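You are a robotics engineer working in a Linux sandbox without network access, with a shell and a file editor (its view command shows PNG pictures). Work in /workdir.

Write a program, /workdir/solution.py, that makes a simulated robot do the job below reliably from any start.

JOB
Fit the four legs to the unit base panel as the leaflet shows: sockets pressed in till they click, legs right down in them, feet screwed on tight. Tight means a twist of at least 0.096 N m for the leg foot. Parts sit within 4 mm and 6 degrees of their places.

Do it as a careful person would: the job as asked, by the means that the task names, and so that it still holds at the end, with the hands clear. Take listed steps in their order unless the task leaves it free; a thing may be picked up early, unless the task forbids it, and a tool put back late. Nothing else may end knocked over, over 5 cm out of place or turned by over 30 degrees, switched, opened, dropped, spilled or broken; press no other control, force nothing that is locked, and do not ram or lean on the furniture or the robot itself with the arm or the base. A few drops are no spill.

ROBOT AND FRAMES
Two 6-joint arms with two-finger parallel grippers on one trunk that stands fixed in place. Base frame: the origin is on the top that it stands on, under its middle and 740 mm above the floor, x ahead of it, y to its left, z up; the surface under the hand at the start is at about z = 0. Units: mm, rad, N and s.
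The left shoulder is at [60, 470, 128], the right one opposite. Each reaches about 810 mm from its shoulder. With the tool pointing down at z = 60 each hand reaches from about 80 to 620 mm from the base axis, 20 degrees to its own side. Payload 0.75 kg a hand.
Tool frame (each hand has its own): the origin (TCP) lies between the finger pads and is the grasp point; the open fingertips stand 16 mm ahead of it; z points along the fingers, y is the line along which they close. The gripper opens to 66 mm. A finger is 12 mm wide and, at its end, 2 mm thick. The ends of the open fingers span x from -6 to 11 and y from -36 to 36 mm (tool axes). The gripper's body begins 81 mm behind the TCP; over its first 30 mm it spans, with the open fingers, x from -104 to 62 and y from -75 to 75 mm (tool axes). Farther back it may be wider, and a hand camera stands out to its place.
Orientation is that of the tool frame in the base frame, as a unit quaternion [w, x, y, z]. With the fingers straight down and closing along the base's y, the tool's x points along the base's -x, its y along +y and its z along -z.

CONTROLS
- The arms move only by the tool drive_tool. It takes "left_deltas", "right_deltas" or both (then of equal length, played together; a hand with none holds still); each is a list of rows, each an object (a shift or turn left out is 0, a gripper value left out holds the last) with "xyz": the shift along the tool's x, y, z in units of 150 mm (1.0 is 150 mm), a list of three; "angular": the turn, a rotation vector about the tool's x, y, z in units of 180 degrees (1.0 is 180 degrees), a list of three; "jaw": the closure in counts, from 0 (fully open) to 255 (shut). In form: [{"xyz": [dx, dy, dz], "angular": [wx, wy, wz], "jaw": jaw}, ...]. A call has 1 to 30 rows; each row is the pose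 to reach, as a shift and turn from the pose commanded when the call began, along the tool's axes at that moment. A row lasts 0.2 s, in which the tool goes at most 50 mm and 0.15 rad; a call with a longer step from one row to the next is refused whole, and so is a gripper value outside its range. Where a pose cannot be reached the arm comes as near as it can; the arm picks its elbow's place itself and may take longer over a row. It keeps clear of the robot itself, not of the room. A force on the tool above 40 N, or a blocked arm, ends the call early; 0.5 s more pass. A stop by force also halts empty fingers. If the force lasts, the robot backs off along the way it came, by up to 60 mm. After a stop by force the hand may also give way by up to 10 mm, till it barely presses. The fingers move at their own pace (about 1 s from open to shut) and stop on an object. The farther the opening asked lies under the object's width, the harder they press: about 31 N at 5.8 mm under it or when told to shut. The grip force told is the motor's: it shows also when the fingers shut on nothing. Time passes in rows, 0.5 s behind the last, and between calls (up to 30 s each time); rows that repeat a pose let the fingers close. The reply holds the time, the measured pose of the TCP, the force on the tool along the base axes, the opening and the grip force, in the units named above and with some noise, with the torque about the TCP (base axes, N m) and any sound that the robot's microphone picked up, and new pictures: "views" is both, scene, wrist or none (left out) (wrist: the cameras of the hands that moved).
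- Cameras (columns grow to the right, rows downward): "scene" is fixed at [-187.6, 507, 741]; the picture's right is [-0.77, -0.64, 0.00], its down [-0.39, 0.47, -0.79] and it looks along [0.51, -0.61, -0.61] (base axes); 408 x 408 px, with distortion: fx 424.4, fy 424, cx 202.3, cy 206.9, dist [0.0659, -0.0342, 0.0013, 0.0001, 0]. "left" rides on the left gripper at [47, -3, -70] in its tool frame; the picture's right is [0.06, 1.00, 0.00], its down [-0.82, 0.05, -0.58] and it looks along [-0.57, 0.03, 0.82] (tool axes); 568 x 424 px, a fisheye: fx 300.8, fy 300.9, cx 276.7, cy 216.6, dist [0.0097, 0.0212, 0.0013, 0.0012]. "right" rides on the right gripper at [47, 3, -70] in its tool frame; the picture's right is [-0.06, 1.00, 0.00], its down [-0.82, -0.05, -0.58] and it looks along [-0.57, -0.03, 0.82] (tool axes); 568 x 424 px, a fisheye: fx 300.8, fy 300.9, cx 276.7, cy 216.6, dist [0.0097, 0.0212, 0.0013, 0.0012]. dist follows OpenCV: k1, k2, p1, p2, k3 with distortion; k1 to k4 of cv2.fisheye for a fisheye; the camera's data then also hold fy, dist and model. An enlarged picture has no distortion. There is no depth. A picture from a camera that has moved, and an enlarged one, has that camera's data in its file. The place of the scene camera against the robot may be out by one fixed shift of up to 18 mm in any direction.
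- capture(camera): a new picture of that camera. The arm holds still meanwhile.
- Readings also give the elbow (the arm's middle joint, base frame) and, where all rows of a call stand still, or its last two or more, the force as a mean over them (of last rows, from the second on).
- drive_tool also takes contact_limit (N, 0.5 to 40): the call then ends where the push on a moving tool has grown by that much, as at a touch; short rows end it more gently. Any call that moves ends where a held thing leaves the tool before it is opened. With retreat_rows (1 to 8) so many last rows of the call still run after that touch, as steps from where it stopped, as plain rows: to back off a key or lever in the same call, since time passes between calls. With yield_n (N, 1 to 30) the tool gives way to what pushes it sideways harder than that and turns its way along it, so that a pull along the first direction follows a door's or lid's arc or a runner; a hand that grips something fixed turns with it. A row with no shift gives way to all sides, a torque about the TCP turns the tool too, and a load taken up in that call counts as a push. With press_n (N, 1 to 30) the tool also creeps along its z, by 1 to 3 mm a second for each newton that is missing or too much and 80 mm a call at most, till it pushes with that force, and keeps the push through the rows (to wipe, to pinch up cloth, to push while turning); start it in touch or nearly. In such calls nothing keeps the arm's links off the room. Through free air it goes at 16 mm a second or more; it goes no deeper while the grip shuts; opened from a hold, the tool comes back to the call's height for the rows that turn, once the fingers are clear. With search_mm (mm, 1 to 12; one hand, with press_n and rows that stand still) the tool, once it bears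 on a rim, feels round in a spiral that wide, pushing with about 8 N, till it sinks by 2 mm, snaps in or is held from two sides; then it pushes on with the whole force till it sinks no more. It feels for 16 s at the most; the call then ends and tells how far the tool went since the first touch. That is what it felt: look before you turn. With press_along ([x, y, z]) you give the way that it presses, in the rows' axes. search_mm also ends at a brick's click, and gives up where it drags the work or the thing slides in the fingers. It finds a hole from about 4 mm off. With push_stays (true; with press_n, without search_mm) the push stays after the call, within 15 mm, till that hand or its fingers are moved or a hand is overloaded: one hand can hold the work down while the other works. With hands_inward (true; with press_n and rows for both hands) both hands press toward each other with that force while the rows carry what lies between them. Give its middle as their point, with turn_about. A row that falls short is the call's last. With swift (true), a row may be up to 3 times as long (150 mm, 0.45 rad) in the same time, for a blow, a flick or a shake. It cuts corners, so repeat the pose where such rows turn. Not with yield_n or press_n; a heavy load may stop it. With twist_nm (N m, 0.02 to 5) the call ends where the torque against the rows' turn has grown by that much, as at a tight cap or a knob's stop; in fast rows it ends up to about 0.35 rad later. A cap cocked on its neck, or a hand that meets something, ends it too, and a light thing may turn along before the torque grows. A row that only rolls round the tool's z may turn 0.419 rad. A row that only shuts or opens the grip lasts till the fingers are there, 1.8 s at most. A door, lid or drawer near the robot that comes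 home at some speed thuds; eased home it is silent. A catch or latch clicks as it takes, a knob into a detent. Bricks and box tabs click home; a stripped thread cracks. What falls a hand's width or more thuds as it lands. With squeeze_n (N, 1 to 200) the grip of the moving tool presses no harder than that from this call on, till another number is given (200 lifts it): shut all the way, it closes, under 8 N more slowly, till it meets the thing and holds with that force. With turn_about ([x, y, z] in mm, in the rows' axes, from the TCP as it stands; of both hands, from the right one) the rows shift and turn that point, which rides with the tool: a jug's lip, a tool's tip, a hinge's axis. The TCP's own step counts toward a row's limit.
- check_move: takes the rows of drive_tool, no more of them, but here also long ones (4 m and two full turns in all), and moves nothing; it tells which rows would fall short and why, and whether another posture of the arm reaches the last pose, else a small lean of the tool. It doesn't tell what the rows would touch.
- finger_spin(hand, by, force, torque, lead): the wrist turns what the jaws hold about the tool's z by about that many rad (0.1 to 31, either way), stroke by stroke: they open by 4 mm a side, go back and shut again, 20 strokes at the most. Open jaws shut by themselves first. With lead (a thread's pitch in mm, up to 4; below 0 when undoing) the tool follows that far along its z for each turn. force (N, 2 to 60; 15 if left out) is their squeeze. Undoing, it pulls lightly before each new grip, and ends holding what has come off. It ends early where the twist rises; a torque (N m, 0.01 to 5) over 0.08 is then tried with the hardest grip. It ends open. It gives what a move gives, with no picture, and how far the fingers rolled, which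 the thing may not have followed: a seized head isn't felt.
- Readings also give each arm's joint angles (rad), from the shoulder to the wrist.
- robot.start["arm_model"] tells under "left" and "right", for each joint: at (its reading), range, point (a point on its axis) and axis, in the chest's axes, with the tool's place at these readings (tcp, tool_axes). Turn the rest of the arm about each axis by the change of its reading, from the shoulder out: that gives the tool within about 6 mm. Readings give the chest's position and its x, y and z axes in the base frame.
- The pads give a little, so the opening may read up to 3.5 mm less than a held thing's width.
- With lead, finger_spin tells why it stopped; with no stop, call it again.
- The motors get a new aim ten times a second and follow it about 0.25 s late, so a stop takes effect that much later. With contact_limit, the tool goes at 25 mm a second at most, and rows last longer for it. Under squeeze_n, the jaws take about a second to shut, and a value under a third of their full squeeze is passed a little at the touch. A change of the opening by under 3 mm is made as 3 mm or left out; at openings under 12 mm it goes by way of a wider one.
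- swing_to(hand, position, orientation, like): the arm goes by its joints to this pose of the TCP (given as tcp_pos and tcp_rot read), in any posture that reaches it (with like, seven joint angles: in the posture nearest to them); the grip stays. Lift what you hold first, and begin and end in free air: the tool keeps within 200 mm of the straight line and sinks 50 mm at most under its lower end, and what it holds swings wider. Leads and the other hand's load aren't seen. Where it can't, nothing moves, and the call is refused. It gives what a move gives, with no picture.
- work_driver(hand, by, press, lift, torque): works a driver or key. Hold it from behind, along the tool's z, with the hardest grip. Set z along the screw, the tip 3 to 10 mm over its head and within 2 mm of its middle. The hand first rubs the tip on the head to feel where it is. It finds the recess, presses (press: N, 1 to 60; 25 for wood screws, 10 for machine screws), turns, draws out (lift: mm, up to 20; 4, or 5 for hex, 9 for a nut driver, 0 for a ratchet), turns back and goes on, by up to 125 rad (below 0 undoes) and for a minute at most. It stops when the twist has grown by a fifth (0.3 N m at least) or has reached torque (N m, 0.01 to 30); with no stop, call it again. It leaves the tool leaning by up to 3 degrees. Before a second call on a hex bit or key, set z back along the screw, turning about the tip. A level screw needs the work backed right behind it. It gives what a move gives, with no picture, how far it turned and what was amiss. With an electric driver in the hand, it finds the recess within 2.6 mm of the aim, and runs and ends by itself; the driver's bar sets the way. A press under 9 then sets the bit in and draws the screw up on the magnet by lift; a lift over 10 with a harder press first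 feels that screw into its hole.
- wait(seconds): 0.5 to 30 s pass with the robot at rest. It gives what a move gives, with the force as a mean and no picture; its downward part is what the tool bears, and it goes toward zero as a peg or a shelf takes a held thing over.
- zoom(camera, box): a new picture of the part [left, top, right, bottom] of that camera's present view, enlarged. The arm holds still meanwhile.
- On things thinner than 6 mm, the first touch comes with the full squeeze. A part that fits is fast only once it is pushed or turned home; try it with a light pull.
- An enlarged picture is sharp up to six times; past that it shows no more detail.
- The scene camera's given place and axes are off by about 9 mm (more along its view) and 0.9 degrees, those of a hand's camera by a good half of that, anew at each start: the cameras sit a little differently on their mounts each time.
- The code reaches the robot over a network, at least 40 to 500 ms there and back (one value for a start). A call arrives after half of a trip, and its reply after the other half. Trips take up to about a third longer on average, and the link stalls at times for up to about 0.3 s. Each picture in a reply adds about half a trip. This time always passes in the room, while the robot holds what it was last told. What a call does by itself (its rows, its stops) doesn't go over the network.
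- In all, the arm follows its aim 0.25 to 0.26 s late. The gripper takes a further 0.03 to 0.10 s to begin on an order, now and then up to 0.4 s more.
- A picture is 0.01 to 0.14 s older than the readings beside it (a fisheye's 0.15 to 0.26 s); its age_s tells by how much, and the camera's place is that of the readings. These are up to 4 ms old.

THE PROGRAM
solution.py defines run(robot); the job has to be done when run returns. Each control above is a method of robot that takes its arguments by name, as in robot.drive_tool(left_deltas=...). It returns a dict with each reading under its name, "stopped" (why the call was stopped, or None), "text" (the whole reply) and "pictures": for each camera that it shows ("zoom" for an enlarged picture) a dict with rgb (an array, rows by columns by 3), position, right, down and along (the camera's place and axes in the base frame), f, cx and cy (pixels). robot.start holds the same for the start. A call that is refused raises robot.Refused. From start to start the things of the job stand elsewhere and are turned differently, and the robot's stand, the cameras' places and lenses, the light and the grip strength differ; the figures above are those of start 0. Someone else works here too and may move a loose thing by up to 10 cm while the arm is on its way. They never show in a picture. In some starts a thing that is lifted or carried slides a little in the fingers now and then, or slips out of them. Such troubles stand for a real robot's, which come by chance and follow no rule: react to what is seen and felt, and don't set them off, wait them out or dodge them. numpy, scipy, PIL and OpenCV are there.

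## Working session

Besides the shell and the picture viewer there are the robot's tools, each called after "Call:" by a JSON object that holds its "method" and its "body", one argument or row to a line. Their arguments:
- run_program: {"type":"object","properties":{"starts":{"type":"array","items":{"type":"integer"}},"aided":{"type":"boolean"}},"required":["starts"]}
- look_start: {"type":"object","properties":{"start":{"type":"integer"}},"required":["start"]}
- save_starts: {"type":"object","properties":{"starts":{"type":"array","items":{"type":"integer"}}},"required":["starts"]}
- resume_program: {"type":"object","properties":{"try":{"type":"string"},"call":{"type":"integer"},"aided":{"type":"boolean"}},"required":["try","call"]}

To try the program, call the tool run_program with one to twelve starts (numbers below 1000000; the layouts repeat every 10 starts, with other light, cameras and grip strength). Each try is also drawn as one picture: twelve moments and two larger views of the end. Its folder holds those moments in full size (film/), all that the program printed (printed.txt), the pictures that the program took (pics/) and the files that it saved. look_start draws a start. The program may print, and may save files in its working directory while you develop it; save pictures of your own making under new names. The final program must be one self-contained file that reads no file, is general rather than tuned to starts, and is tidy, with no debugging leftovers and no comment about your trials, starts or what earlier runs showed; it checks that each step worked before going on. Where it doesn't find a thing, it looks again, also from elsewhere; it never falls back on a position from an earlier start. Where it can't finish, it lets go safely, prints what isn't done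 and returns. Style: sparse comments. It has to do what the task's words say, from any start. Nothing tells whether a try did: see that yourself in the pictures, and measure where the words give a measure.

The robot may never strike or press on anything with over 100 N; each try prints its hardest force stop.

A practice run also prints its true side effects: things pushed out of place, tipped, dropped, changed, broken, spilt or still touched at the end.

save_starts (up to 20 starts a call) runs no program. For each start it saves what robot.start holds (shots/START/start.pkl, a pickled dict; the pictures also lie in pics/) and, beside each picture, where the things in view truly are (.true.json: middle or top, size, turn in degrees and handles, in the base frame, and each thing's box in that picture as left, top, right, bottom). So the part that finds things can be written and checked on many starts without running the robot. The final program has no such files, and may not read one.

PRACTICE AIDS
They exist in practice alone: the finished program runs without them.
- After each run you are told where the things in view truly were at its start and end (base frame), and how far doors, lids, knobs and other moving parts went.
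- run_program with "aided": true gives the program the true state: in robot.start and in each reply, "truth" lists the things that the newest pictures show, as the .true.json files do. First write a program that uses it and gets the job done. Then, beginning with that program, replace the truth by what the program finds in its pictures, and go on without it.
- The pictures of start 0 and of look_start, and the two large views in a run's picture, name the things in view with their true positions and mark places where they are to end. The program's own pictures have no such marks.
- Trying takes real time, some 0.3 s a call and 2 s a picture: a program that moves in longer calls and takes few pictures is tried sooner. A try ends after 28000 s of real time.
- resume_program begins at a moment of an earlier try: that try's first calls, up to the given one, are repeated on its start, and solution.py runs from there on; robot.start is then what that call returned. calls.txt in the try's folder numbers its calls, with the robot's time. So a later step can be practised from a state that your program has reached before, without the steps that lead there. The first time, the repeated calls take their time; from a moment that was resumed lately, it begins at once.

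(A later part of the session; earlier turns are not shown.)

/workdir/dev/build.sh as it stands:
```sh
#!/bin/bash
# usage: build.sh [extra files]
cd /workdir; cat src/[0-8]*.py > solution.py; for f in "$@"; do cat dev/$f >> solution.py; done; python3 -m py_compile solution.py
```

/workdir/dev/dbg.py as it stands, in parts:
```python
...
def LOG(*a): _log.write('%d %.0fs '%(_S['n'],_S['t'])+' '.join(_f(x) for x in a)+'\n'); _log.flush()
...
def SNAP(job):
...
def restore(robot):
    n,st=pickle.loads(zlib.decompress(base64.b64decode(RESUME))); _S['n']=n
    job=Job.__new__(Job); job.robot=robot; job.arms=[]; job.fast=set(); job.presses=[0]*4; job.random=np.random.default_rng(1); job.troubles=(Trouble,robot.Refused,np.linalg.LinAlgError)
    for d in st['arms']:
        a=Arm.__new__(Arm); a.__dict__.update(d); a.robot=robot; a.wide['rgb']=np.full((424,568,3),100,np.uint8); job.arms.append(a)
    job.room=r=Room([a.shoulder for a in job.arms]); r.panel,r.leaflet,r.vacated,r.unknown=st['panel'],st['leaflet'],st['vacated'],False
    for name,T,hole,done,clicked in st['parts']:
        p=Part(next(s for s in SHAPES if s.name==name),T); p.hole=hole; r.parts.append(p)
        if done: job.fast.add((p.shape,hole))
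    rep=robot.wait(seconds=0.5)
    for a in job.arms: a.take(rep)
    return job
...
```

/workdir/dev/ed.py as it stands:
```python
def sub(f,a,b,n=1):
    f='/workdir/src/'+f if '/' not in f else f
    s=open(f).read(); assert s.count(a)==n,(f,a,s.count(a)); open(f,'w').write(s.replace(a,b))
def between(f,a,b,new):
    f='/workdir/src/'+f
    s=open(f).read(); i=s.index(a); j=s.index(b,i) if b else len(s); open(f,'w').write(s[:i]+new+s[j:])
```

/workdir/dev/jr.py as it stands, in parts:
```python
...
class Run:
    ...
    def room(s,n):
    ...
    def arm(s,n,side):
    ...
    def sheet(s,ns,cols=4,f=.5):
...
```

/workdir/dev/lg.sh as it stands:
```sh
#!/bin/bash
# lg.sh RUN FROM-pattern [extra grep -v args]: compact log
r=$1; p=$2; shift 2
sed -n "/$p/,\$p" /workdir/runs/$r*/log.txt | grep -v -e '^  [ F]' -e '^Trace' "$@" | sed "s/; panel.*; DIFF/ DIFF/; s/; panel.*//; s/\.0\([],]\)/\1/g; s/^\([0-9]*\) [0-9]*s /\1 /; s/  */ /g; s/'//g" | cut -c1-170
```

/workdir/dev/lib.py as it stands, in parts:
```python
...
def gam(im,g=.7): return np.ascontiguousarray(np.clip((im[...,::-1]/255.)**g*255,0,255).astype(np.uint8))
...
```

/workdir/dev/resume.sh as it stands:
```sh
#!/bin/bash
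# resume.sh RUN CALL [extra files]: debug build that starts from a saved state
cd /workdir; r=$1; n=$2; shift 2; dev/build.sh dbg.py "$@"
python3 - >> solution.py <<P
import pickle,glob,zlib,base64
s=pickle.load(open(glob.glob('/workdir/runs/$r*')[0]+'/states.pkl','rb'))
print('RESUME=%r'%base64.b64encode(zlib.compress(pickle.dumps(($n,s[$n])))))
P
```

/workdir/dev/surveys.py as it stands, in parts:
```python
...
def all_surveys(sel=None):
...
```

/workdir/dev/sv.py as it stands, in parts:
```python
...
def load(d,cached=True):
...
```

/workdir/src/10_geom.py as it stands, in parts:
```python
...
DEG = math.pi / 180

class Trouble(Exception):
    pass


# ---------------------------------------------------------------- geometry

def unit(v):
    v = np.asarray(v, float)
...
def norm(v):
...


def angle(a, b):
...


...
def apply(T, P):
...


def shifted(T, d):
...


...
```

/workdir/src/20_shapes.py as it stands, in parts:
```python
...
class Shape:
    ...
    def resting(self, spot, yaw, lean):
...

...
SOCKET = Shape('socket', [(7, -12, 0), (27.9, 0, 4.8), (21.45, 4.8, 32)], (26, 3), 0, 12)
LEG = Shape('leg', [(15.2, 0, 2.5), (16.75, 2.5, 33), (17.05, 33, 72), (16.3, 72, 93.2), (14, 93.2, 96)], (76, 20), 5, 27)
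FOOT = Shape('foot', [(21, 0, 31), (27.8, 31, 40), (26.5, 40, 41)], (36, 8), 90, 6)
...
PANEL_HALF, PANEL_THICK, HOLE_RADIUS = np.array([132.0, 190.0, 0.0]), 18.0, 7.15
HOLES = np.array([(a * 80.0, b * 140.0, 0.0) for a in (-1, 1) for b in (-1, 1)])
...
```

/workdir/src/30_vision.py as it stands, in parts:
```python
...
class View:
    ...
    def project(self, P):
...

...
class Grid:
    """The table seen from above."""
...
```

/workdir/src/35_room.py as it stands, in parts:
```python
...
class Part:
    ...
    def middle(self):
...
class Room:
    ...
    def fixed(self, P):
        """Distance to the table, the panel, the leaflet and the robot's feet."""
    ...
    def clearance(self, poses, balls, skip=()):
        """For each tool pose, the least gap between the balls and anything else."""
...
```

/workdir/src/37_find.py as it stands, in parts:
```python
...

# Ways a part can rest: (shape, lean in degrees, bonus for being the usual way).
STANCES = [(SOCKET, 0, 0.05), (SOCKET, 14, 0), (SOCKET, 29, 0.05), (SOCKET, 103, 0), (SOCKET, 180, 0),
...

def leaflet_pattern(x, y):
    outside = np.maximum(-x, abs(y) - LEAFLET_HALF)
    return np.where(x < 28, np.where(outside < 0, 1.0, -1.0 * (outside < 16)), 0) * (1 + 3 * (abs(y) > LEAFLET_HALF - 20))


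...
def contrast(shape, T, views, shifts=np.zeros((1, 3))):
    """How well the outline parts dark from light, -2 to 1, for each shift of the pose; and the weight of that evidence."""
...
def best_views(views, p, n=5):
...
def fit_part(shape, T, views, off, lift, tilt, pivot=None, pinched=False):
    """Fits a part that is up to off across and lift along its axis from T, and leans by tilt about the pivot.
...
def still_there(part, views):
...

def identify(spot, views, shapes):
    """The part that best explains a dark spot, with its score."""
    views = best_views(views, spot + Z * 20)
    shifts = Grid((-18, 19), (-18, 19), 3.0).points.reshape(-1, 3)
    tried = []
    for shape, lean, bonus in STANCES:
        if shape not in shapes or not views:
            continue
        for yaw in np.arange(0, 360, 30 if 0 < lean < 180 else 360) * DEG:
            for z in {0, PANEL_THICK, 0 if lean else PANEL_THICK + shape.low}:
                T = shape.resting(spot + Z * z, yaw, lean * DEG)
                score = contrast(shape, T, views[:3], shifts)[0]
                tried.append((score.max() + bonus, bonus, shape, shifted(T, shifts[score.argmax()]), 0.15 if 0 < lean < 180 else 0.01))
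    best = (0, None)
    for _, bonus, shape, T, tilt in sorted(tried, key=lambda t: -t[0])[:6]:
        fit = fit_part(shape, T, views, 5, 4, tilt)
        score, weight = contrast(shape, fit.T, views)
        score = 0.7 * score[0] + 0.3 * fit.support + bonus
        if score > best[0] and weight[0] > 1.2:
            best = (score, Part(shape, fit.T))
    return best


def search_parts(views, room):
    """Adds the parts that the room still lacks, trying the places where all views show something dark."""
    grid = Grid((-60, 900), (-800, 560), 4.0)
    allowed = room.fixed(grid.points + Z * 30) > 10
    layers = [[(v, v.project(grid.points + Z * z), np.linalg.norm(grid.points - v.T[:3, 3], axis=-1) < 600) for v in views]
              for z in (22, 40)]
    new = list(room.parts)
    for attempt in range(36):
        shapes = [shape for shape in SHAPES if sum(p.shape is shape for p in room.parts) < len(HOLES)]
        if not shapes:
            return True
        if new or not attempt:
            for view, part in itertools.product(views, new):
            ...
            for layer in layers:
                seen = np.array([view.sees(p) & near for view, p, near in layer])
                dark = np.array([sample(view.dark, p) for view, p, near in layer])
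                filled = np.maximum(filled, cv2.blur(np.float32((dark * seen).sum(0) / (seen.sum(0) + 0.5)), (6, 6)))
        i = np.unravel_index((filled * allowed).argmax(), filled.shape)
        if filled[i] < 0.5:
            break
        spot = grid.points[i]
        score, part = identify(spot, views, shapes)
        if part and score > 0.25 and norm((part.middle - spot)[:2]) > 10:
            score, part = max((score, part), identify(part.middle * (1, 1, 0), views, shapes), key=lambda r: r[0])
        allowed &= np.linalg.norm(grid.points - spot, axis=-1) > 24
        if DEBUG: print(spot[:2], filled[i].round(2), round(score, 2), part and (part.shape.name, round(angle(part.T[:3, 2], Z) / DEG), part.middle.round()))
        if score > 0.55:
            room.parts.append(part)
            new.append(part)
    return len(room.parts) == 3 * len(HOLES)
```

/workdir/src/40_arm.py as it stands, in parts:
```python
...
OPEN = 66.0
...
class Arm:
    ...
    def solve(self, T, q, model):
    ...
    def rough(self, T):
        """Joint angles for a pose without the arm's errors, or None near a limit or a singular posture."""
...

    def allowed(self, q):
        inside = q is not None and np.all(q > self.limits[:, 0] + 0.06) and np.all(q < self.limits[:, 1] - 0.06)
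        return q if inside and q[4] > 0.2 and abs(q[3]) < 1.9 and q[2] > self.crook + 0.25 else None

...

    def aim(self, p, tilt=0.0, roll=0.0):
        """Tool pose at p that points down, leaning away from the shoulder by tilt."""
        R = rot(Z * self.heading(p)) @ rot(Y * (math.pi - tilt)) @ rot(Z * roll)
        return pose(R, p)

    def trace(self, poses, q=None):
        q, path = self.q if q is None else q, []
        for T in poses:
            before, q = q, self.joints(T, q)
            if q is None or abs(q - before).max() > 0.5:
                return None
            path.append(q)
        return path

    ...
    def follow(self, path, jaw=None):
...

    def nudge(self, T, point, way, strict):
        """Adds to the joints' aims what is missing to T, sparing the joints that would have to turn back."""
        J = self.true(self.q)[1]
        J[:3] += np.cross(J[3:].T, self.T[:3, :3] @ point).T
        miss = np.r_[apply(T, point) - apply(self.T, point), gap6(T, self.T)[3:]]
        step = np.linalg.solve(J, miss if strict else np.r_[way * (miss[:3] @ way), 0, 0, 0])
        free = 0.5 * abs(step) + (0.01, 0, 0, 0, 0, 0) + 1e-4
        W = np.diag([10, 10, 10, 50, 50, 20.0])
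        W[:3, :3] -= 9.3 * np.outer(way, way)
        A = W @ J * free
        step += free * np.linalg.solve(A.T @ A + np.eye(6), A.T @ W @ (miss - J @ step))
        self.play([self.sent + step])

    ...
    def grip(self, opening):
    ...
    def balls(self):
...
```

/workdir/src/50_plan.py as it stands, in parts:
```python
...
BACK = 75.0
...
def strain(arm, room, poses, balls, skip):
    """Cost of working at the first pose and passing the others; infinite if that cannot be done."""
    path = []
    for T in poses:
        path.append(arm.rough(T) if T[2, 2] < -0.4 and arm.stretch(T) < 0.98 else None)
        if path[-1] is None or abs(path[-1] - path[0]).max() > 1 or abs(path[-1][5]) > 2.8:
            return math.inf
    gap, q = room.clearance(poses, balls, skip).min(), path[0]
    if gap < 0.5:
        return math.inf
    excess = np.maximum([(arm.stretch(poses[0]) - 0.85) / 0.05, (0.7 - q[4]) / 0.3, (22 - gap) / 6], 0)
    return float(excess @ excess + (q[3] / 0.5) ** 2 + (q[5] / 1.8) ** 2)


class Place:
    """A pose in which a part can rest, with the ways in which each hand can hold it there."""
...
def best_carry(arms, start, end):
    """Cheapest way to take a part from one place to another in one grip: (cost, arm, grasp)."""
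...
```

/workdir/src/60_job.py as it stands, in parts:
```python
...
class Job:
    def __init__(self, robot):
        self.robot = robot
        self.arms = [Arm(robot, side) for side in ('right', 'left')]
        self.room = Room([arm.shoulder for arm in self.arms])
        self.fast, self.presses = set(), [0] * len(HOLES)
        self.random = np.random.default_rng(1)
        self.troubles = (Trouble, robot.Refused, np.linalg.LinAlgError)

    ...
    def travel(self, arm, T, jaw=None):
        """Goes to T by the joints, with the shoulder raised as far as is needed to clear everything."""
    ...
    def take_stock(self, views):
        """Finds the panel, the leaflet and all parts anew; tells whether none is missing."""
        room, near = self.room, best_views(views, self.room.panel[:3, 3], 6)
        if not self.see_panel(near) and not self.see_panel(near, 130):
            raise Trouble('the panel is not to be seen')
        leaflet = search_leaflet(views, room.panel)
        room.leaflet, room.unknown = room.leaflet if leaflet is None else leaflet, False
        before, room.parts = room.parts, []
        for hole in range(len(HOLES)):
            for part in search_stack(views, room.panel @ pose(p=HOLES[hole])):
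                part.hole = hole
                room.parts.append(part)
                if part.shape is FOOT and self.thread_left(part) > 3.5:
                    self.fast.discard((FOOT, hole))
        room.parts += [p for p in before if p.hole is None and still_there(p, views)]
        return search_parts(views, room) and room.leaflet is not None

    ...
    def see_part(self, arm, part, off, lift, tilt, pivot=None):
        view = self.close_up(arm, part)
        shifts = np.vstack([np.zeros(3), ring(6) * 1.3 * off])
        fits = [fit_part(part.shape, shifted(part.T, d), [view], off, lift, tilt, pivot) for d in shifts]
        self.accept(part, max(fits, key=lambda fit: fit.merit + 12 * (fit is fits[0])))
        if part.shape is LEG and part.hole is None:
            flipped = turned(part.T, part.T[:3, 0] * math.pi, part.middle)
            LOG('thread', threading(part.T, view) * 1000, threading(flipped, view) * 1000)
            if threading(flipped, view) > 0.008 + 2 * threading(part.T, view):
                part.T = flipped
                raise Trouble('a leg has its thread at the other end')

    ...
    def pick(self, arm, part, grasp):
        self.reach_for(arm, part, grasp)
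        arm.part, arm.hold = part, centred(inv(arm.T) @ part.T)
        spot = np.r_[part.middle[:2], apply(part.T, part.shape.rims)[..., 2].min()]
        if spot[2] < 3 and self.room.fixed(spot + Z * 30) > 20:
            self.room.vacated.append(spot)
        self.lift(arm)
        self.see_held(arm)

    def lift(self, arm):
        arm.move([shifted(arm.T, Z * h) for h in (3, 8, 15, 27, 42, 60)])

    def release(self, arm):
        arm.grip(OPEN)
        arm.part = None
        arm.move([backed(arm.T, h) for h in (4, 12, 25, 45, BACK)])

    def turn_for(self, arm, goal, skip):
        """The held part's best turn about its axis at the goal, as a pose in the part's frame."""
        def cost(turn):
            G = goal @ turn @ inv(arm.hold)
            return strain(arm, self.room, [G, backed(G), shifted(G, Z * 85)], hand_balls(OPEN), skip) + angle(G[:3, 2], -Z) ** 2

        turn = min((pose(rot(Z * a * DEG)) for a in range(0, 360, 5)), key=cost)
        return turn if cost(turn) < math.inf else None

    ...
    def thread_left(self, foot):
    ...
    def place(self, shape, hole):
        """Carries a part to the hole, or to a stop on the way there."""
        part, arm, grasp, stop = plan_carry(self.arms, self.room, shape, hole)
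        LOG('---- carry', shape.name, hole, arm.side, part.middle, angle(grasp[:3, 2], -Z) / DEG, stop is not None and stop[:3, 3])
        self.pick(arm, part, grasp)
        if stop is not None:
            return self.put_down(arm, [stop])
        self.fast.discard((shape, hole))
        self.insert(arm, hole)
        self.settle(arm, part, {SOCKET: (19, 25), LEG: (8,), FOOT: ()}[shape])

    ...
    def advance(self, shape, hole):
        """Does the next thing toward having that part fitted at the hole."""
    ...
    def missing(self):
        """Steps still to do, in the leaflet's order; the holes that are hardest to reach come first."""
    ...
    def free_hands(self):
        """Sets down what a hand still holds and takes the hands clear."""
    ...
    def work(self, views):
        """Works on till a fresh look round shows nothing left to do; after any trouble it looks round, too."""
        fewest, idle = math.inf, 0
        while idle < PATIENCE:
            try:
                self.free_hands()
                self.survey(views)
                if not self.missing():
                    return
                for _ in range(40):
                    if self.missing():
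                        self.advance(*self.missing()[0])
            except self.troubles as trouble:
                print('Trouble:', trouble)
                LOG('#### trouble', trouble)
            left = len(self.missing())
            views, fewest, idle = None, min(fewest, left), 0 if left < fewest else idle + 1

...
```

```bash
cd /workdir; python3 - <<'E'
exec(open('/workdir/dev/ed.py').read())
sub('10_geom.py','''class Trouble(Exception):
    pass
''','''class Trouble(Exception):
    """A step did not work; the room has to be looked over again."""


class Replan(Exception):
    """A part lies otherwise than was planned for."""
''')
F='37_find.py'
between(F,"# Ways a part can rest","def leaflet_pattern",'''# Ways a part can rest: shape, lean in degrees, and whether that is a usual way.
STANCES = [(SOCKET, 0, True), (SOCKET, 14, True), (SOCKET, 29, True), (SOCKET, 103, False), (SOCKET, 180, False),
           (LEG, 0, True), (LEG, 90, False), (FOOT, 0, True), (FOOT, 77.5, False), (FOOT, 180, False)]


''')
between(F,"def identify(","def search_parts",'''def identify(spot, views, shapes):
    """The part that best explains a dark spot: (merit, score, part)."""
    views = best_views(views, spot + Z * 20)
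    shifts = Grid((-18, 19), (-18, 19), 3.0).points.reshape(-1, 3)
    tried = []
    for shape, lean, usual in STANCES:
        if shape not in shapes or not views:
            continue
        leaning = 0 < lean < 180
        for yaw in np.arange(0, 360, 30 if leaning else 360) * DEG:
            for z in {0, PANEL_THICK, 0 if lean else PANEL_THICK + shape.low}:
                T = shape.resting(spot + Z * z, yaw, lean * DEG)
                score = contrast(shape, T, views[:3], shifts)[0]
                tried.append((score.max() + 0.05 * (usual + (not leaning)), shape, usual, leaning, shifted(T, shifts[score.argmax()])))
    found = [(0, 0, None)]
    for _, shape, usual, leaning, T in sorted(tried, key=lambda t: -t[0])[:8]:
        fit = fit_part(shape, T, views, 5, 4, 0.15 if leaning else 0.01)
        score, weight = contrast(shape, fit.T, views)
        score = 0.7 * score[0] + 0.3 * fit.support
        if weight[0] > 1.2:
            found.append((score + 0.12 * usual, score, Part(shape, fit.T)))
    return max(found, key=lambda f: f[0])


''')
sub(F,'''        score, part = identify(spot, views, shapes)
        if part and score > 0.25 and norm((part.middle - spot)[:2]) > 10:
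            score, part = max((score, part), identify(part.middle * (1, 1, 0), views, shapes), key=lambda r: r[0])
''','''        merit, score, part = identify(spot, views, shapes)
        if score > 0.2 and norm((part.middle - spot)[:2]) > 10:
            merit, score, part = max((merit, score, part), identify(part.middle * (1, 1, 0), views, shapes), key=lambda f: f[0])
''')
sub(F,"        if score > 0.55:\n            room","        if score > 0.5:\n            room")
F='40_arm.py'
between(F,"    def allowed(self, q):","    def aim(",'''    def allowed(self, q, margin=0.06):
        inside = q is not None and np.all(q > self.limits[:, 0] + margin) and np.all(q < self.limits[:, 1] - margin)
        return q if inside and q[4] > 3.3 * margin and abs(q[3]) < 2.2 - 5 * margin and q[2] > self.crook + 4 * margin else None

    def joints(self, T):
        seed = self.rough(T)
        return None if seed is None else self.allowed(self.solve(T, seed, self.true))

''')
between(F,"    def trace(self","    def between(",'''    def trace(self, poses):
        q, path = self.q, []
        for T in poses:
            before, q = q, self.allowed(self.solve(T, q, self.true), 0.02)
            if q is None or abs(q - before).max() > 0.7:
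                return None
            path.append(q)
        return path

''')
sub(F,'''    def nudge(self''','''    def back_off(self, way, distance):
        """Draws away along a straight line, or else upward."""
        for way in (way, Z):
            path = self.trace([shifted(self.T, way * distance * part) for part in (0.05, 0.14, 0.27, 0.45, 0.7, 1)])
            if path:
                return self.follow(path)
        self.follow(self.between([self.q, self.q - np.eye(6)[1] * 0.16]))

    def nudge(self''')
sub('50_plan.py',"path.append(arm.rough(T) if T[2, 2]","path.append(arm.allowed(arm.rough(T), 0.1) if T[2, 2]")
F='60_job.py'
between(F,"    def lift(self, arm):","    def turn_for(",'''    def release(self, arm):
        arm.grip(OPEN)
        arm.part = None
        arm.back_off(-arm.T[:3, 2], BACK)

''')
sub(F,"self.lift(arm)","arm.back_off(Z, 60)",3)
sub(F,"raise Trouble('a leg has its thread at the other end')","raise Replan")
sub(F,'''                    if self.missing():
                        self.advance(*self.missing()[0])
''','''                    if self.missing():
                        with contextlib.suppress(Replan):
                            self.advance(*self.missing()[0])
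''')
sub(F,"self.thread_left(part) > 3.5","self.thread_left(part) > 5.5")
sub(F,"if p.hole is None and still_there(p, views)]","if p.hole is None and p is not self.target and p.T[2, 2] > 0.8 and still_there(p, views)]")
sub(F,"self.fast, self.presses = set(), [0] * len(HOLES)","self.fast, self.presses, self.target = set(), [0] * len(HOLES), None")
sub(F,"        self.pick(arm, part, grasp)\n","        self.target = part\n        self.pick(arm, part, grasp)\n")
sub('/workdir/dev/dbg.py',"job.fast=set(); ","job.fast=set(); job.target=None; ")
E
grep -n "joints(" src/*.py | head; cat > dev/k4.py <<'E'
exec(open('/workdir/dev/surveys.py').read())
for name,arms,vs,panel,tr in all_surveys(slice(int(sys.argv[1]),None,2)):
    P=[t for t in tr if 'panel' in t['name']]
    off=panel[:3,3]-P[0]['centre']-Z*9 if P else np.zeros(3); out=[]; t0=time.time()
    job=Job.__new__(Job); job.arms=arms; job.room=Room([a.shoulder for a in arms]); job.room.panel=panel; job.fast=set(); job.target=None
    ok=job.take_stock(vs)
    for p in job.room.parts:
        t=min(tr,key=lambda t:norm(t['centre']+off-p.middle)); d=norm(t['centre']+off-p.middle); tilt=angle(p.T[:3,2],Z)/DEG
        if p.shape.name not in t['name'] or d>8 or abs(tilt-t['tilt'])>8: out.append('%s %s tilt %.0f vs %s %s t%d d%.0f'%(p.shape.name,p.middle.round(),tilt,t['name'],t['centre'],t['tilt'],d))
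    print(name[-7:],ok,len(job.room.parts),out,'%.0fs'%(time.time()-t0),flush=True)
E
(python3 dev/k4.py 0 > /tmp/a.txt &  python3 dev/k4.py 1 > /tmp/b.txt; wait); cat /tmp/a.txt /tmp/b.txt
```

```text
src/40_arm.py:94:    def joints(self, T):
src/60_job.py:32:        q, ways = arm.joints(T), []
src/60_job.py:63:            if arm.joints(T) is not None:
src/60_job.py:77:                if angle(middle - camera[:3, 3], camera[:3, :3] @ (0, -0.2, 1)) < 0.45 and arm.joints(T) is not None:
_start2 True 12 ['socket [344. 144.  25.] tilt 13 vs leg socket [338.0, 138.0, 28.0] t0 d4'] 18s
_start6 True 12 [] 22s
start10 True 12 [] 17s
start14 True 12 [] 20s
start18 True 12 [] 17s
_start1 True 12 [] 22s
_start3 True 12 [] 18s
_start7 True 12 [] 20s
start24 True 12 [] 21s
_start3 True 12 [] 16s
_start7 True 12 [] 20s
start11 True 12 [] 16s
start15 False 10 [] 35s
start19 False 11 [] 30s
_start2 True 12 [] 20s
_start6 True 12 [] 17s
start20 True 12 [] 20s
start27 True 12 ['socket [161. 202.  21.] tilt 9 vs leg socket [164.0, 198.0, 22.0] t0 d7'] 22s
```

```bash
cd /workdir; sed -i 's/^    ok=job.take_stock(vs)/    DEBUG=len(sys.argv)>2; ok=job.take_stock(vs)/; s/slice(int(sys.argv\[1\]),None,2)/slice(int(sys.argv[1]),int(sys.argv[1])+1 if len(sys.argv)>2 else None,2)/' dev/k4.py; (python3 dev/k4.py 7 d > /tmp/a.txt &  python3 dev/k4.py 9 d > /tmp/b.txt; wait); cut -c1-100 /tmp/a.txt | head -24; cut -c1-100 /tmp/b.txt | head -20
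```

```text
[332. 144.] 0.95 0.63 ('socket', 0, array([345., 141.,  25.]))
[504. 144.] 0.95 0.44 ('socket', 19, array([493., 146.,  21.]))
[480. 148.] 0.94 0.44 ('socket', 18, array([495., 147.,  21.]))
[ 444. -420.] 0.93 0.86 ('leg', 0, array([ 443., -422.,   47.]))
[576. 248.] 0.93 0.69 ('socket', 0, array([584., 243.,  21.]))
[ 132. -312.] 0.92 0.61 ('leg', 1, array([ 131., -313.,   48.]))
[ 676. -372.] 0.92 0.74 ('leg', 0, array([ 674., -374.,   49.]))
[ 388. -616.] 0.92 0.82 ('foot', 0, array([ 386., -629.,   20.]))
[472. 348.] 0.91 0.7 ('socket', 0, array([465., 336.,  19.]))
[ 300. -416.] 0.91 0.8 ('leg', 0, array([ 299., -416.,   48.]))
[ 516. -524.] 0.91 0.82 ('foot', 0, array([ 523., -534.,   20.]))
[ 252. -504.] 0.88 0.76 ('foot', 0, array([ 244., -518.,   20.]))
[496. 168.] 0.82 0.46 ('socket', 18, array([495., 147.,  21.]))
[-32.  48.] 0.74 0 None
[520. 164.] 0.74 0.13 ('socket', 0, array([503., 145.,  19.]))
[-48.  24.] 0.69 0 None
[-60.  48.] 0.67 0 None
[ 736. -404.] 0.67 0 None
[-60. -64.] 0.66 0 None
[-28.  72.] 0.65 0 None
[488. 124.] 0.65 0.48 ('socket', 20, array([495., 147.,  20.]))
[364. 556.] 0.62 0.09 ('socket', 33, array([380., 572.,  22.]))
[832.  80.] 0.62 0 None
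[ 828. -724.] 0.6 0 None
[356. 124.] 0.96 0.83 ('socket', 0, array([345., 132.,  28.]))
[240. 112.] 0.96 0.94 ('socket', 0, array([234., 107.,  22.]))
[496. 144.] 0.95 0.66 ('socket', 28, array([499., 132.,  22.]))
[ 176. -272.] 0.95 0.85 ('foot', 1, array([ 161., -269.,   22.]))
[ 428. -392.] 0.94 0.82 ('leg', 0, array([ 423., -392.,   48.]))
[ 292. -428.] 0.93 0.71 ('leg', 0, array([ 288., -427.,   48.]))
[ 432. -448.] 0.92 0.78 ('leg', 0, array([ 435., -454.,   48.]))
[ 532. -484.] 0.92 0.93 ('foot', 0, array([ 534., -494.,   21.]))
[ 208. -460.] 0.91 0.79 ('foot', 0, array([ 213., -461.,   21.]))
[ 356. -432.] 0.91 0.81 ('leg', 0, array([ 352., -432.,   48.]))
[424. 276.] 0.91 0.66 ('socket', 28, array([433., 285.,  24.]))
[ 700. -460.] 0.87 0.43 ('foot', 0, array([ 707., -460.,   21.]))
[ 724. -472.] 0.85 0.43 ('foot', 0, array([ 707., -460.,   21.]))
[364. 556.] 0.83 0.09 ('foot', 0, array([368., 570.,  19.]))
[ 680. -444.] 0.83 0 None
[-52.  -4.] 0.8 0.14 ('foot', 0, array([-34.,  -2.,  21.]))
[ 728. -448.] 0.75 0.43 ('foot', 0, array([ 707., -460.,   21.]))
[-60.  48.] 0.7 0 None
[236. 556.] 0.69 0.12 ('foot', 0, array([256., 570.,  19.]))
[-36.  52.] 0.68 0.11 ('foot', 76, array([-43.,  34.,  43.]))
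```

```bash
cd /workdir; python3 - <<'E'
exec(open('/workdir/dev/ed.py').read())
F='37_find.py'
sub(F,"(SOCKET, 14, True)","(SOCKET, 14, False)")
sub(F,"def search_parts(views, room):","def search_parts(views, room, least):")
sub(F,"        if score > 0.5:\n            room","        if score > least:\n            room")
sub(F,"        if weight[0] > 1.2:","        if weight[0] > 0.6 * min(len(views), 2):")
sub('60_job.py',"return search_parts(views, room) and room.leaflet is not None","return (search_parts(views, room, 0.55) or search_parts(views, room, 0.33)) and room.leaflet is not None")
E
(python3 dev/k4.py 7 d > /tmp/a.txt &  python3 dev/k4.py 9 d > /tmp/b.txt; wait); awk '$0!~/None/' /tmp/a.txt | cut -c1-200 | tail -14; tail -1 /tmp/b.txt; python3 - <<'E'
exec(open('/workdir/dev/surveys.py').read())
for name,arms,vs,panel,tr in all_surveys(slice(7,8)): print([(t['name'][-4:],t['centre']) for t in tr if 'foot' in t['name'] or 'leafl' in t['name']])
E
```

```text
[-28.  72.] 0.65 0.31 ('socket', 29, array([-40.,  62.,  40.]))
[488. 124.] 0.65 0.4 ('socket', 29, array([497., 147.,  22.]))
[364. 556.] 0.62 0.09 ('socket', 33, array([380., 572.,  22.]))
[340. 552.] 0.59 0.01 ('socket', 32, array([339., 567.,  26.]))
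[460. 132.] 0.55 -0.01 ('socket', 29, array([479., 147.,  39.]))
[504. 144.] 0.95 0.4 ('socket', 28, array([495., 147.,  23.]))
[-32.  48.] 0.74 0.25 ('foot', 0, array([-40.,  59.,  39.]))
[-48.  24.] 0.69 0.19 ('foot', 0, array([-48.,  43.,  40.]))
[-60.  48.] 0.67 0.24 ('foot', 0, array([-42.,  60.,  38.]))
[ 736. -404.] 0.67 0.08 ('foot', 180, array([ 751., -403.,   19.]))
[-28.  72.] 0.65 0.24 ('foot', 0, array([-42.,  60.,  38.]))
[364. 556.] 0.62 0.07 ('foot', 0, array([376., 574.,  19.]))
[340. 552.] 0.59 -0.02 ('foot', 0, array([335., 566.,  41.]))
start15 False 11 [] 40s
start19 True 12 [] 31s
[('foot', [238.0, -519.0, 21.0]), ('foot', [379.0, -631.0, 21.0]), ('foot', [515.0, -536.0, 21.0]), ('foot', [750.0, -400.0, 21.0]), ('flet', [704.0, -60.0, 133.0])]
```

```bash
cd /workdir; cat > dev/k5.py <<'E'
exec(open('/workdir/dev/surveys.py').read())
for name,arms,vs,panel,tr in all_surveys(slice(7,8)):
    p=np.array([757.,-398,20]); ims=[]
    for v in best_views(vs,p,6):
        im=gam(v.rgb,.7); q=v.project(p); cv2.circle(im,tuple(q.astype(int)),22,(0,0,255),1); ims.append(im); print(v.T[:3,3],norm(v.T[:3,3]-p))
    print(len(vs)); sheet(ims,3,f=.7)
E
python3 dev/k5.py
```

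```text
[255.85 -69.25 270.79] 649.7077002775806
[306.12 130.08 252.4 ] 732.232347808294
[168.59  55.84 264.55] 782.3056683769278
[318.68 199.96 296.18] 791.1727596128887
[ 264.14 -383.82  356.48] 596.9343743880937
24
```

View /workdir/v/z.png

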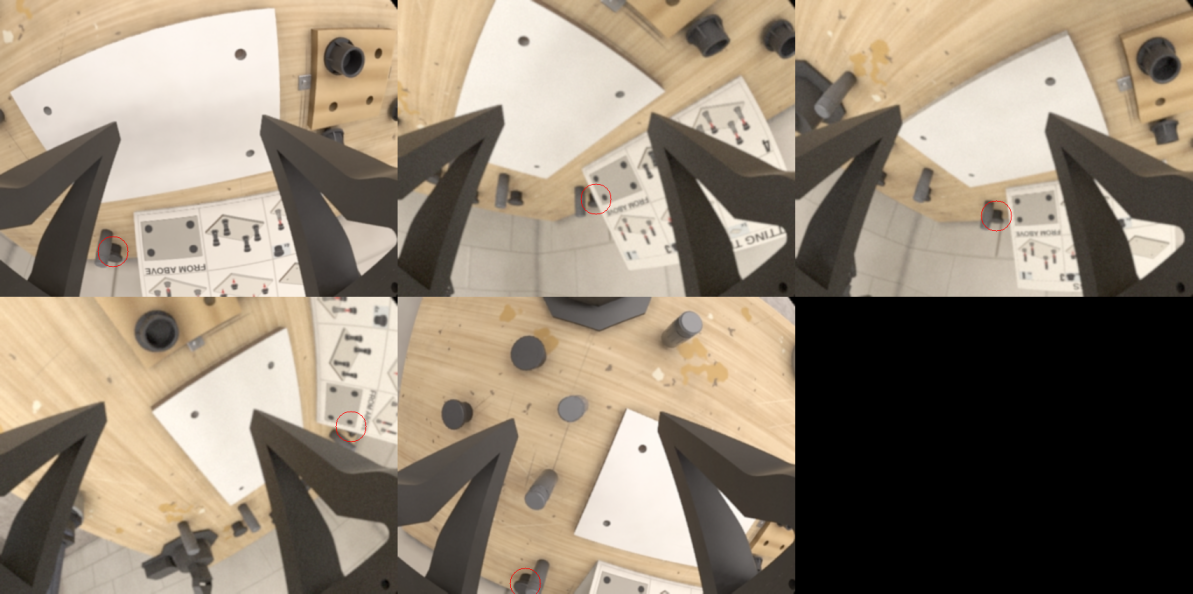

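```bash
cd /workdir; python3 - <<'E'
exec(open('/workdir/dev/ed.py').read())
sub('37_find.py',"    allowed = room.fixed(grid.points + Z * 30) > 10\n","    allowed = (room.fixed(grid.points + Z * 30) > 10) & (np.linalg.norm(grid.points, axis=-1) > 110)\n")
E
cat > dev/t5.py <<'E'
def MAIN(job):
    S=job.missing()[0][0]; rng=np.random.default_rng(SEED); room=job.room
    for part in [p for p in room.parts if p.shape is S and p.hole is None][:NDROP]:
        try:
            place=Place(room,S,part.T,[part]); cost,arm,grasp=best_carry(job.arms,place,place)
            a=part.middle; job.pick(arm,part,grasp)
            for _ in range(50):
                b=apply(room.panel,HOLES[rng.integers(4)]); p=a+(b-a)*rng.uniform(.2,1); p[2]=rng.uniform(130,190)+(S is FOOT)*20
                T=arm.aim(p,rng.uniform(0,.5),rng.uniform(-1,1))
                if arm.joints(T) is not None and room.clearance([T],arm.balls(),[part])[0]>15: break
            job.travel(arm,T); arm.grip(OPEN); arm.part=None; room.parts.remove(part); LOG('dropped',p); room.unknown=True
            arm.back_off(Z,30); room.unknown=False
        except Trouble as e: LOG('#### test',e); job.free_hands()
    job.robot.wait(seconds=3)
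    SNAP(job); finish(job,S)
def finish(job,S):
    miss=job.missing; job.missing=lambda:[m for m in miss() if m[0] is S]
    job.screw=lambda foot: job.fast.add((FOOT,foot.hole)); job.thread_left=lambda f:0
    sv=job.survey
    def survey(v=None):
        if job.missing():
            sv(v); LOG('TRUE',[(t['name'].split()[-1],[int(x) for x in t['centre']],int(t['tilt'])) for t in job.robot.capture(camera='scene')['truth'] if S.name==t['name'].split()[-1]])
    job.survey=survey; job.work(None); print('left',len(job.missing()))
E
python3 - <<'E'
import pickle
for r in ('025_start24','025_start20'):
    s=pickle.load(open('/workdir/runs/%s/states.pkl'%r,'rb')); print(r,[(n,sum(p[2] is not None for p in s[n]['parts'])) for n in s])
E
```

```text
025_start24 [(102, 0), (137, 1), (174, 2), (203, 2), (239, 3), (269, 3), (304, 4), (343, 5), (402, 6), (443, 7), (483, 8), (520, 9), (698, 9), (735, 10), (871, 10), (906, 11), (1025, 11), (1059, 12), (1240, 12), (1241, 12)]
025_start20 [(102, 0), (136, 1), (174, 2), (204, 2), (239, 3), (315, 3), (344, 3), (380, 4), (417, 5), (456, 6), (494, 7), (535, 8), (572, 9), (766, 9), (804, 10), (940, 10), (978, 11), (1097, 11), (1135, 12), (1315, 12), (1429, 12), (1430, 12)]
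```

```bash
cd /workdir; dev/resume.sh 025_start24 304 t5.py; echo "SEED=1; NDROP=4" >> solution.py
```

```text
(no output)
```

Call:
{"method": "resume_program", "body": {
  "try": "025_start24",
  "call": 304,
  "aided": true
}}

```text
start 24: the program ran to its end; ended at 2894 s after 1450 calls; force stops 0; side effects: unit leg on the floor; picture: runs/026_start24/film.png
truly, at the start (base frame, mm): unit leg middle [196.0, -270.0, 48.0], turned 128.0 degrees; unit leg middle [323.0, -399.0, 48.0], turned 66.0 degrees; unit leg middle [393.0, -393.0, 48.0], turned -89.0 degrees; unit leg middle [436.0, -444.0, 48.0], turned -97.0 degrees; leg socket middle [476.0, 278.0, 22.0], turned 62.0 degrees; leg foot middle [215.0, -477.0, 21.0], turned -84.0 degrees; leg socket middle [422.0, 138.0, 28.0], turned -90.0 degrees; leg foot middle [435.0, -640.0, 21.0], turned -5.0 degrees; leg socket middle [338.0, 222.0, 28.0], turned -90.0 degrees; leg foot middle [400.0, -537.0, 21.0], turned 0.0 degrees; leg socket middle [316.0, 73.0, 22.0], turned 0.0 degrees; leg foot middle [519.0, -511.0, 21.0], turned -135.0 degrees; unit base panel middle [400.0, -150.0, 9.0], turned -90.0 degrees
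truly, at the end (base frame, mm): unit leg middle [478.0, -7.0, 71.0], turned 129.0 degrees; unit leg middle [228.0, -432.0, 17.0], turned 52.0 degrees; unit leg middle [389.0, -499.0, 17.0], turned -80.0 degrees; leg socket middle [479.0, -287.0, 28.0], turned -76.0 degrees; leg foot middle [212.0, -480.0, 21.0], turned -87.0 degrees; leg socket middle [318.0, -8.0, 28.0], turned -108.0 degrees; leg foot middle [435.0, -640.0, 21.0], turned -5.0 degrees; leg socket middle [319.0, -288.0, 28.0], turned -126.0 degrees; leg foot middle [400.0, -537.0, 21.0], turned 0.0 degrees; leg socket middle [478.0, -7.0, 28.0], turned 51.0 degrees; leg foot middle [519.0, -511.0, 21.0], turned -135.0 degrees; unit base panel middle [399.0, -147.0, 9.0], turned -90.0 degrees; leaflet middle [649.0, -211.0, 133.0], turned -90.0 degrees
Trouble: no leg can be taken to its place
Trouble: no leg can be taken to its place
Trouble: no leg can be taken to its place
Trouble: no leg can be taken to its place
Trouble: no leg can be taken to its place
Trouble: no leg can be taken to its place
Trouble: a leg is not where it was
left 3
```

```bash
cd /workdir; dev/lg.sh 026 'dropped' -e ' sunk' -e ' held' -e ' at ' -e ' panel' -e thud | cut -c1-200 | tail -70
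```

```text
321 dropped [314.6 -25.8 138.6]
325 see leg 149 0.88 [-0.5 0.6 1.5 -0. -0.1 -0. ]
325 thread 26.01 0.25
336 see leg 129 1.00 [-0.1 0.5 -0.8 0.3 0.2 0. ]
338 dropped [ 344.4 -282.2 179.7]
342 see leg 163 0.98 [ 0. 1. 1.8 -0. -0.1 0. ]
342 thread 16.71 0.42
353 see leg 124 1.00 [ 0.3 0.8 0.3 0.4 -0.1 -0. ]
355 dropped [ 337.7 -321.5 162.3]
359 see leg 91 0.55 [ 3.7 -5.2 1.2 0.5 -0.3 0. ]
359 thread 19.02 0.47
370 see leg 98 0.84 [-0.9 0.1 -0. -0. 0.1 0. ]
372 dropped [ 355.8 -349.4 157.2]
560 TRUE [(leg, [409, -255, 35], 90), (leg, [228, -432, 17], 90), (leg, [389, -499, 17], 90)]
560 #### trouble no leg can be taken to its place
747 TRUE [(leg, [409, -255, 35], 90), (leg, [228, -432, 17], 90), (leg, [389, -499, 17], 90)]
747 #### trouble no leg can be taken to its place
934 TRUE [(leg, [409, -255, 35], 90), (leg, [228, -432, 17], 90), (leg, [389, -499, 17], 90)]
934 ---- carry leg 3 right [ 405.3 -264.6 32.9] 45.00 False
938 see leg 169 0.81 [-3.8 15.6 3. 0.4 1.7 11.7]
938 thread 1.42 30.86
938 ---- carry leg 3 right [ 402.9 -258.8 37.3] 90.00 [ 191.5 -320.4 18.8]
941 see leg 139 0.94 [ 1.4 0.1 -4.9 1. -4. 0.4]
941 thread 79.77 0.00
952 see leg 102 1.00 [ 0.8 -0.1 0.3 -0. 0. -0. ]
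955 see leg 104 1.00 [-0.8 -1. 0.3 -0. -0.1 0. ]
962 over [-0.4 0.3 0.2 -0.4 0.2 0.3]
966 ---- carry leg 3 right [ 191.5 -272.4 18.8] 45.00 False
969 see leg 172 0.85 [-0.4 1.4 -1.1 0.9 0. -0.1]
969 thread 92.71 0.87
980 see leg 166 0.76 [-1. -1. -3.3 -1.2 0. -0.4]
983 see leg 207 0.95 [-1.3 -2.6 -0.6 0.1 0.1 -0. ]
985 see socket 68 0.99 [-0.6 -0.2 0.3 0.1 0. -0. ]
992 over [ 1. -1.3 0.3 -0.1 0.6 -0.1]
998 press 8 True None [ 0.4 -1.4 -30.2 -0.1 0.3 -0. ]
1002 see leg 117 0.95 [-1.2 -1.5 1.2 0.2 0.1 0. ]
1003 #### trouble no leg can be taken to its place
1189 TRUE [(leg, [478, -7, 71], 0), (leg, [228, -432, 17], 90), (leg, [389, -499, 17], 90)]
1189 #### trouble no leg can be taken to its place
1376 TRUE [(leg, [478, -7, 71], 0), (leg, [228, -432, 17], 90), (leg, [389, -499, 17], 90)]
1376 #### trouble no leg can be taken to its place
1563 TRUE [(leg, [478, -7, 71], 0), (leg, [228, -432, 17], 90), (leg, [389, -499, 17], 90)]
1563 #### trouble no leg can be taken to its place
1750 TRUE [(leg, [478, -7, 71], 0), (leg, [228, -432, 17], 90), (leg, [389, -499, 17], 90)]
1750 ---- carry leg 1 right [ 418.3 -498.1 51.3] 15.00 False
1754 see leg 29 0.16 [ 2.4 0.8 0.3 -0. 0. 0. ]
1754 #### trouble a leg is not where it was
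```

```bash
cd /workdir; cat > dev/k6.py <<'E'
exec(open('/workdir/dev/jr.py').read())
LOG=lambda *a:None
R=Run(sys.argv[1]); ks=sorted(R.states); print(ks[:9]); i=int(sys.argv[2]); a,b=ks[i],ks[i+1]
vs=R.survey(a,b); job=Job.__new__(Job); job.arms=list(R.arms.values()); job.room=R.room(a); job.fast=set(); job.target=None
DEBUG=True; t0=time.time(); print(job.take_stock(vs),time.time()-t0,len(vs))
ims=[]
for p in eval(sys.argv[3]):
    for v in best_views(vs,np.array(p,float),4):
        q=v.project(np.array(p,float)); im=cv2.getRectSubPix(gam(v.rgb,.7),(130,130),tuple(map(float,q))); d=cv2.getRectSubPix(np.uint8(np.where(v.hidden>0,128,255*v.dark)),(130,130),tuple(map(float,q)))
        ims+= [im,cv2.cvtColor(d,cv2.COLOR_GRAY2BGR)]
sheet(ims,8,f=1.1)
E
python3 dev/k6.py 026 0 "[(409,-255,35),(228,-432,17),(389,-499,17)]" | grep -v None | cut -c1-100 | head -24
```

```text
[374, 435, 497, 559, 560, 622, 684, 746, 747]
[ 424. -260.] 0.92 0.26 ('leg', 89, array([ 406., -266.,   34.]))
[ 388. -268.] 0.92 0.29 ('leg', 90, array([ 405., -267.,   34.]))
[ 448. -256.] 0.89 0.17 ('foot', 82, array([ 430., -259.,   25.]))
[ 232. -456.] 0.86 0.24 ('foot', 77, array([ 235., -456.,   23.]))
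[ 220. -432.] 0.86 0.27 ('leg', 94, array([ 221., -439.,   18.]))
[ 200. -416.] 0.84 0.06 ('leg', 0, array([ 197., -416.,   50.]))
[ 256. -460.] 0.83 0.07 ('foot', 0, array([ 238., -456.,   20.]))
[ 208. -468.] 0.83 0.62 ('foot', 0, array([ 208., -483.,   22.]))
[ 396. -496.] 0.81 0.41 ('leg', 89, array([ 389., -513.,   14.]))
[ 424. -496.] 0.8 0.21 ('leg', 0, array([ 420., -497.,   46.]))
[ 392. -540.] 0.8 0.43 ('foot', 0, array([ 396., -541.,   18.]))
[ 416. -544.] 0.8 0.43 ('foot', 0, array([ 396., -541.,   18.]))
[ 408. -520.] 0.8 0.43 ('foot', 0, array([ 396., -541.,   18.]))
[ 404. -244.] 0.78 0.19 ('leg', 92, array([ 405., -260.,   34.]))
[ 364. -260.] 0.77 -0.03 ('foot', 0, array([ 382., -260.,   22.]))
[420. 556.] 0.76 0.1 ('leg', 0, array([410., 563.,  46.]))
[ 432. -236.] 0.76 -0.04 ('foot', 0, array([ 426., -252.,   19.]))
[512. 556.] 0.73 -0.01 ('leg', 0, array([503., 562.,  47.]))
[544. 556.] 0.72 -0.03 ('foot', 0, array([540., 573.,  22.]))
[ 380. -516.] 0.71 0.53 ('foot', 0, array([ 396., -540.,   19.]))
[392. 556.] 0.68 0.14 ('leg', 0, array([402., 564.,  45.]))
[ 248. -436.] 0.67 0.31 ('leg', 86, array([ 222., -475.,   15.]))
[484. 556.] 0.67 0.05 ('leg', 0, array([468., 563.,  46.]))
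```

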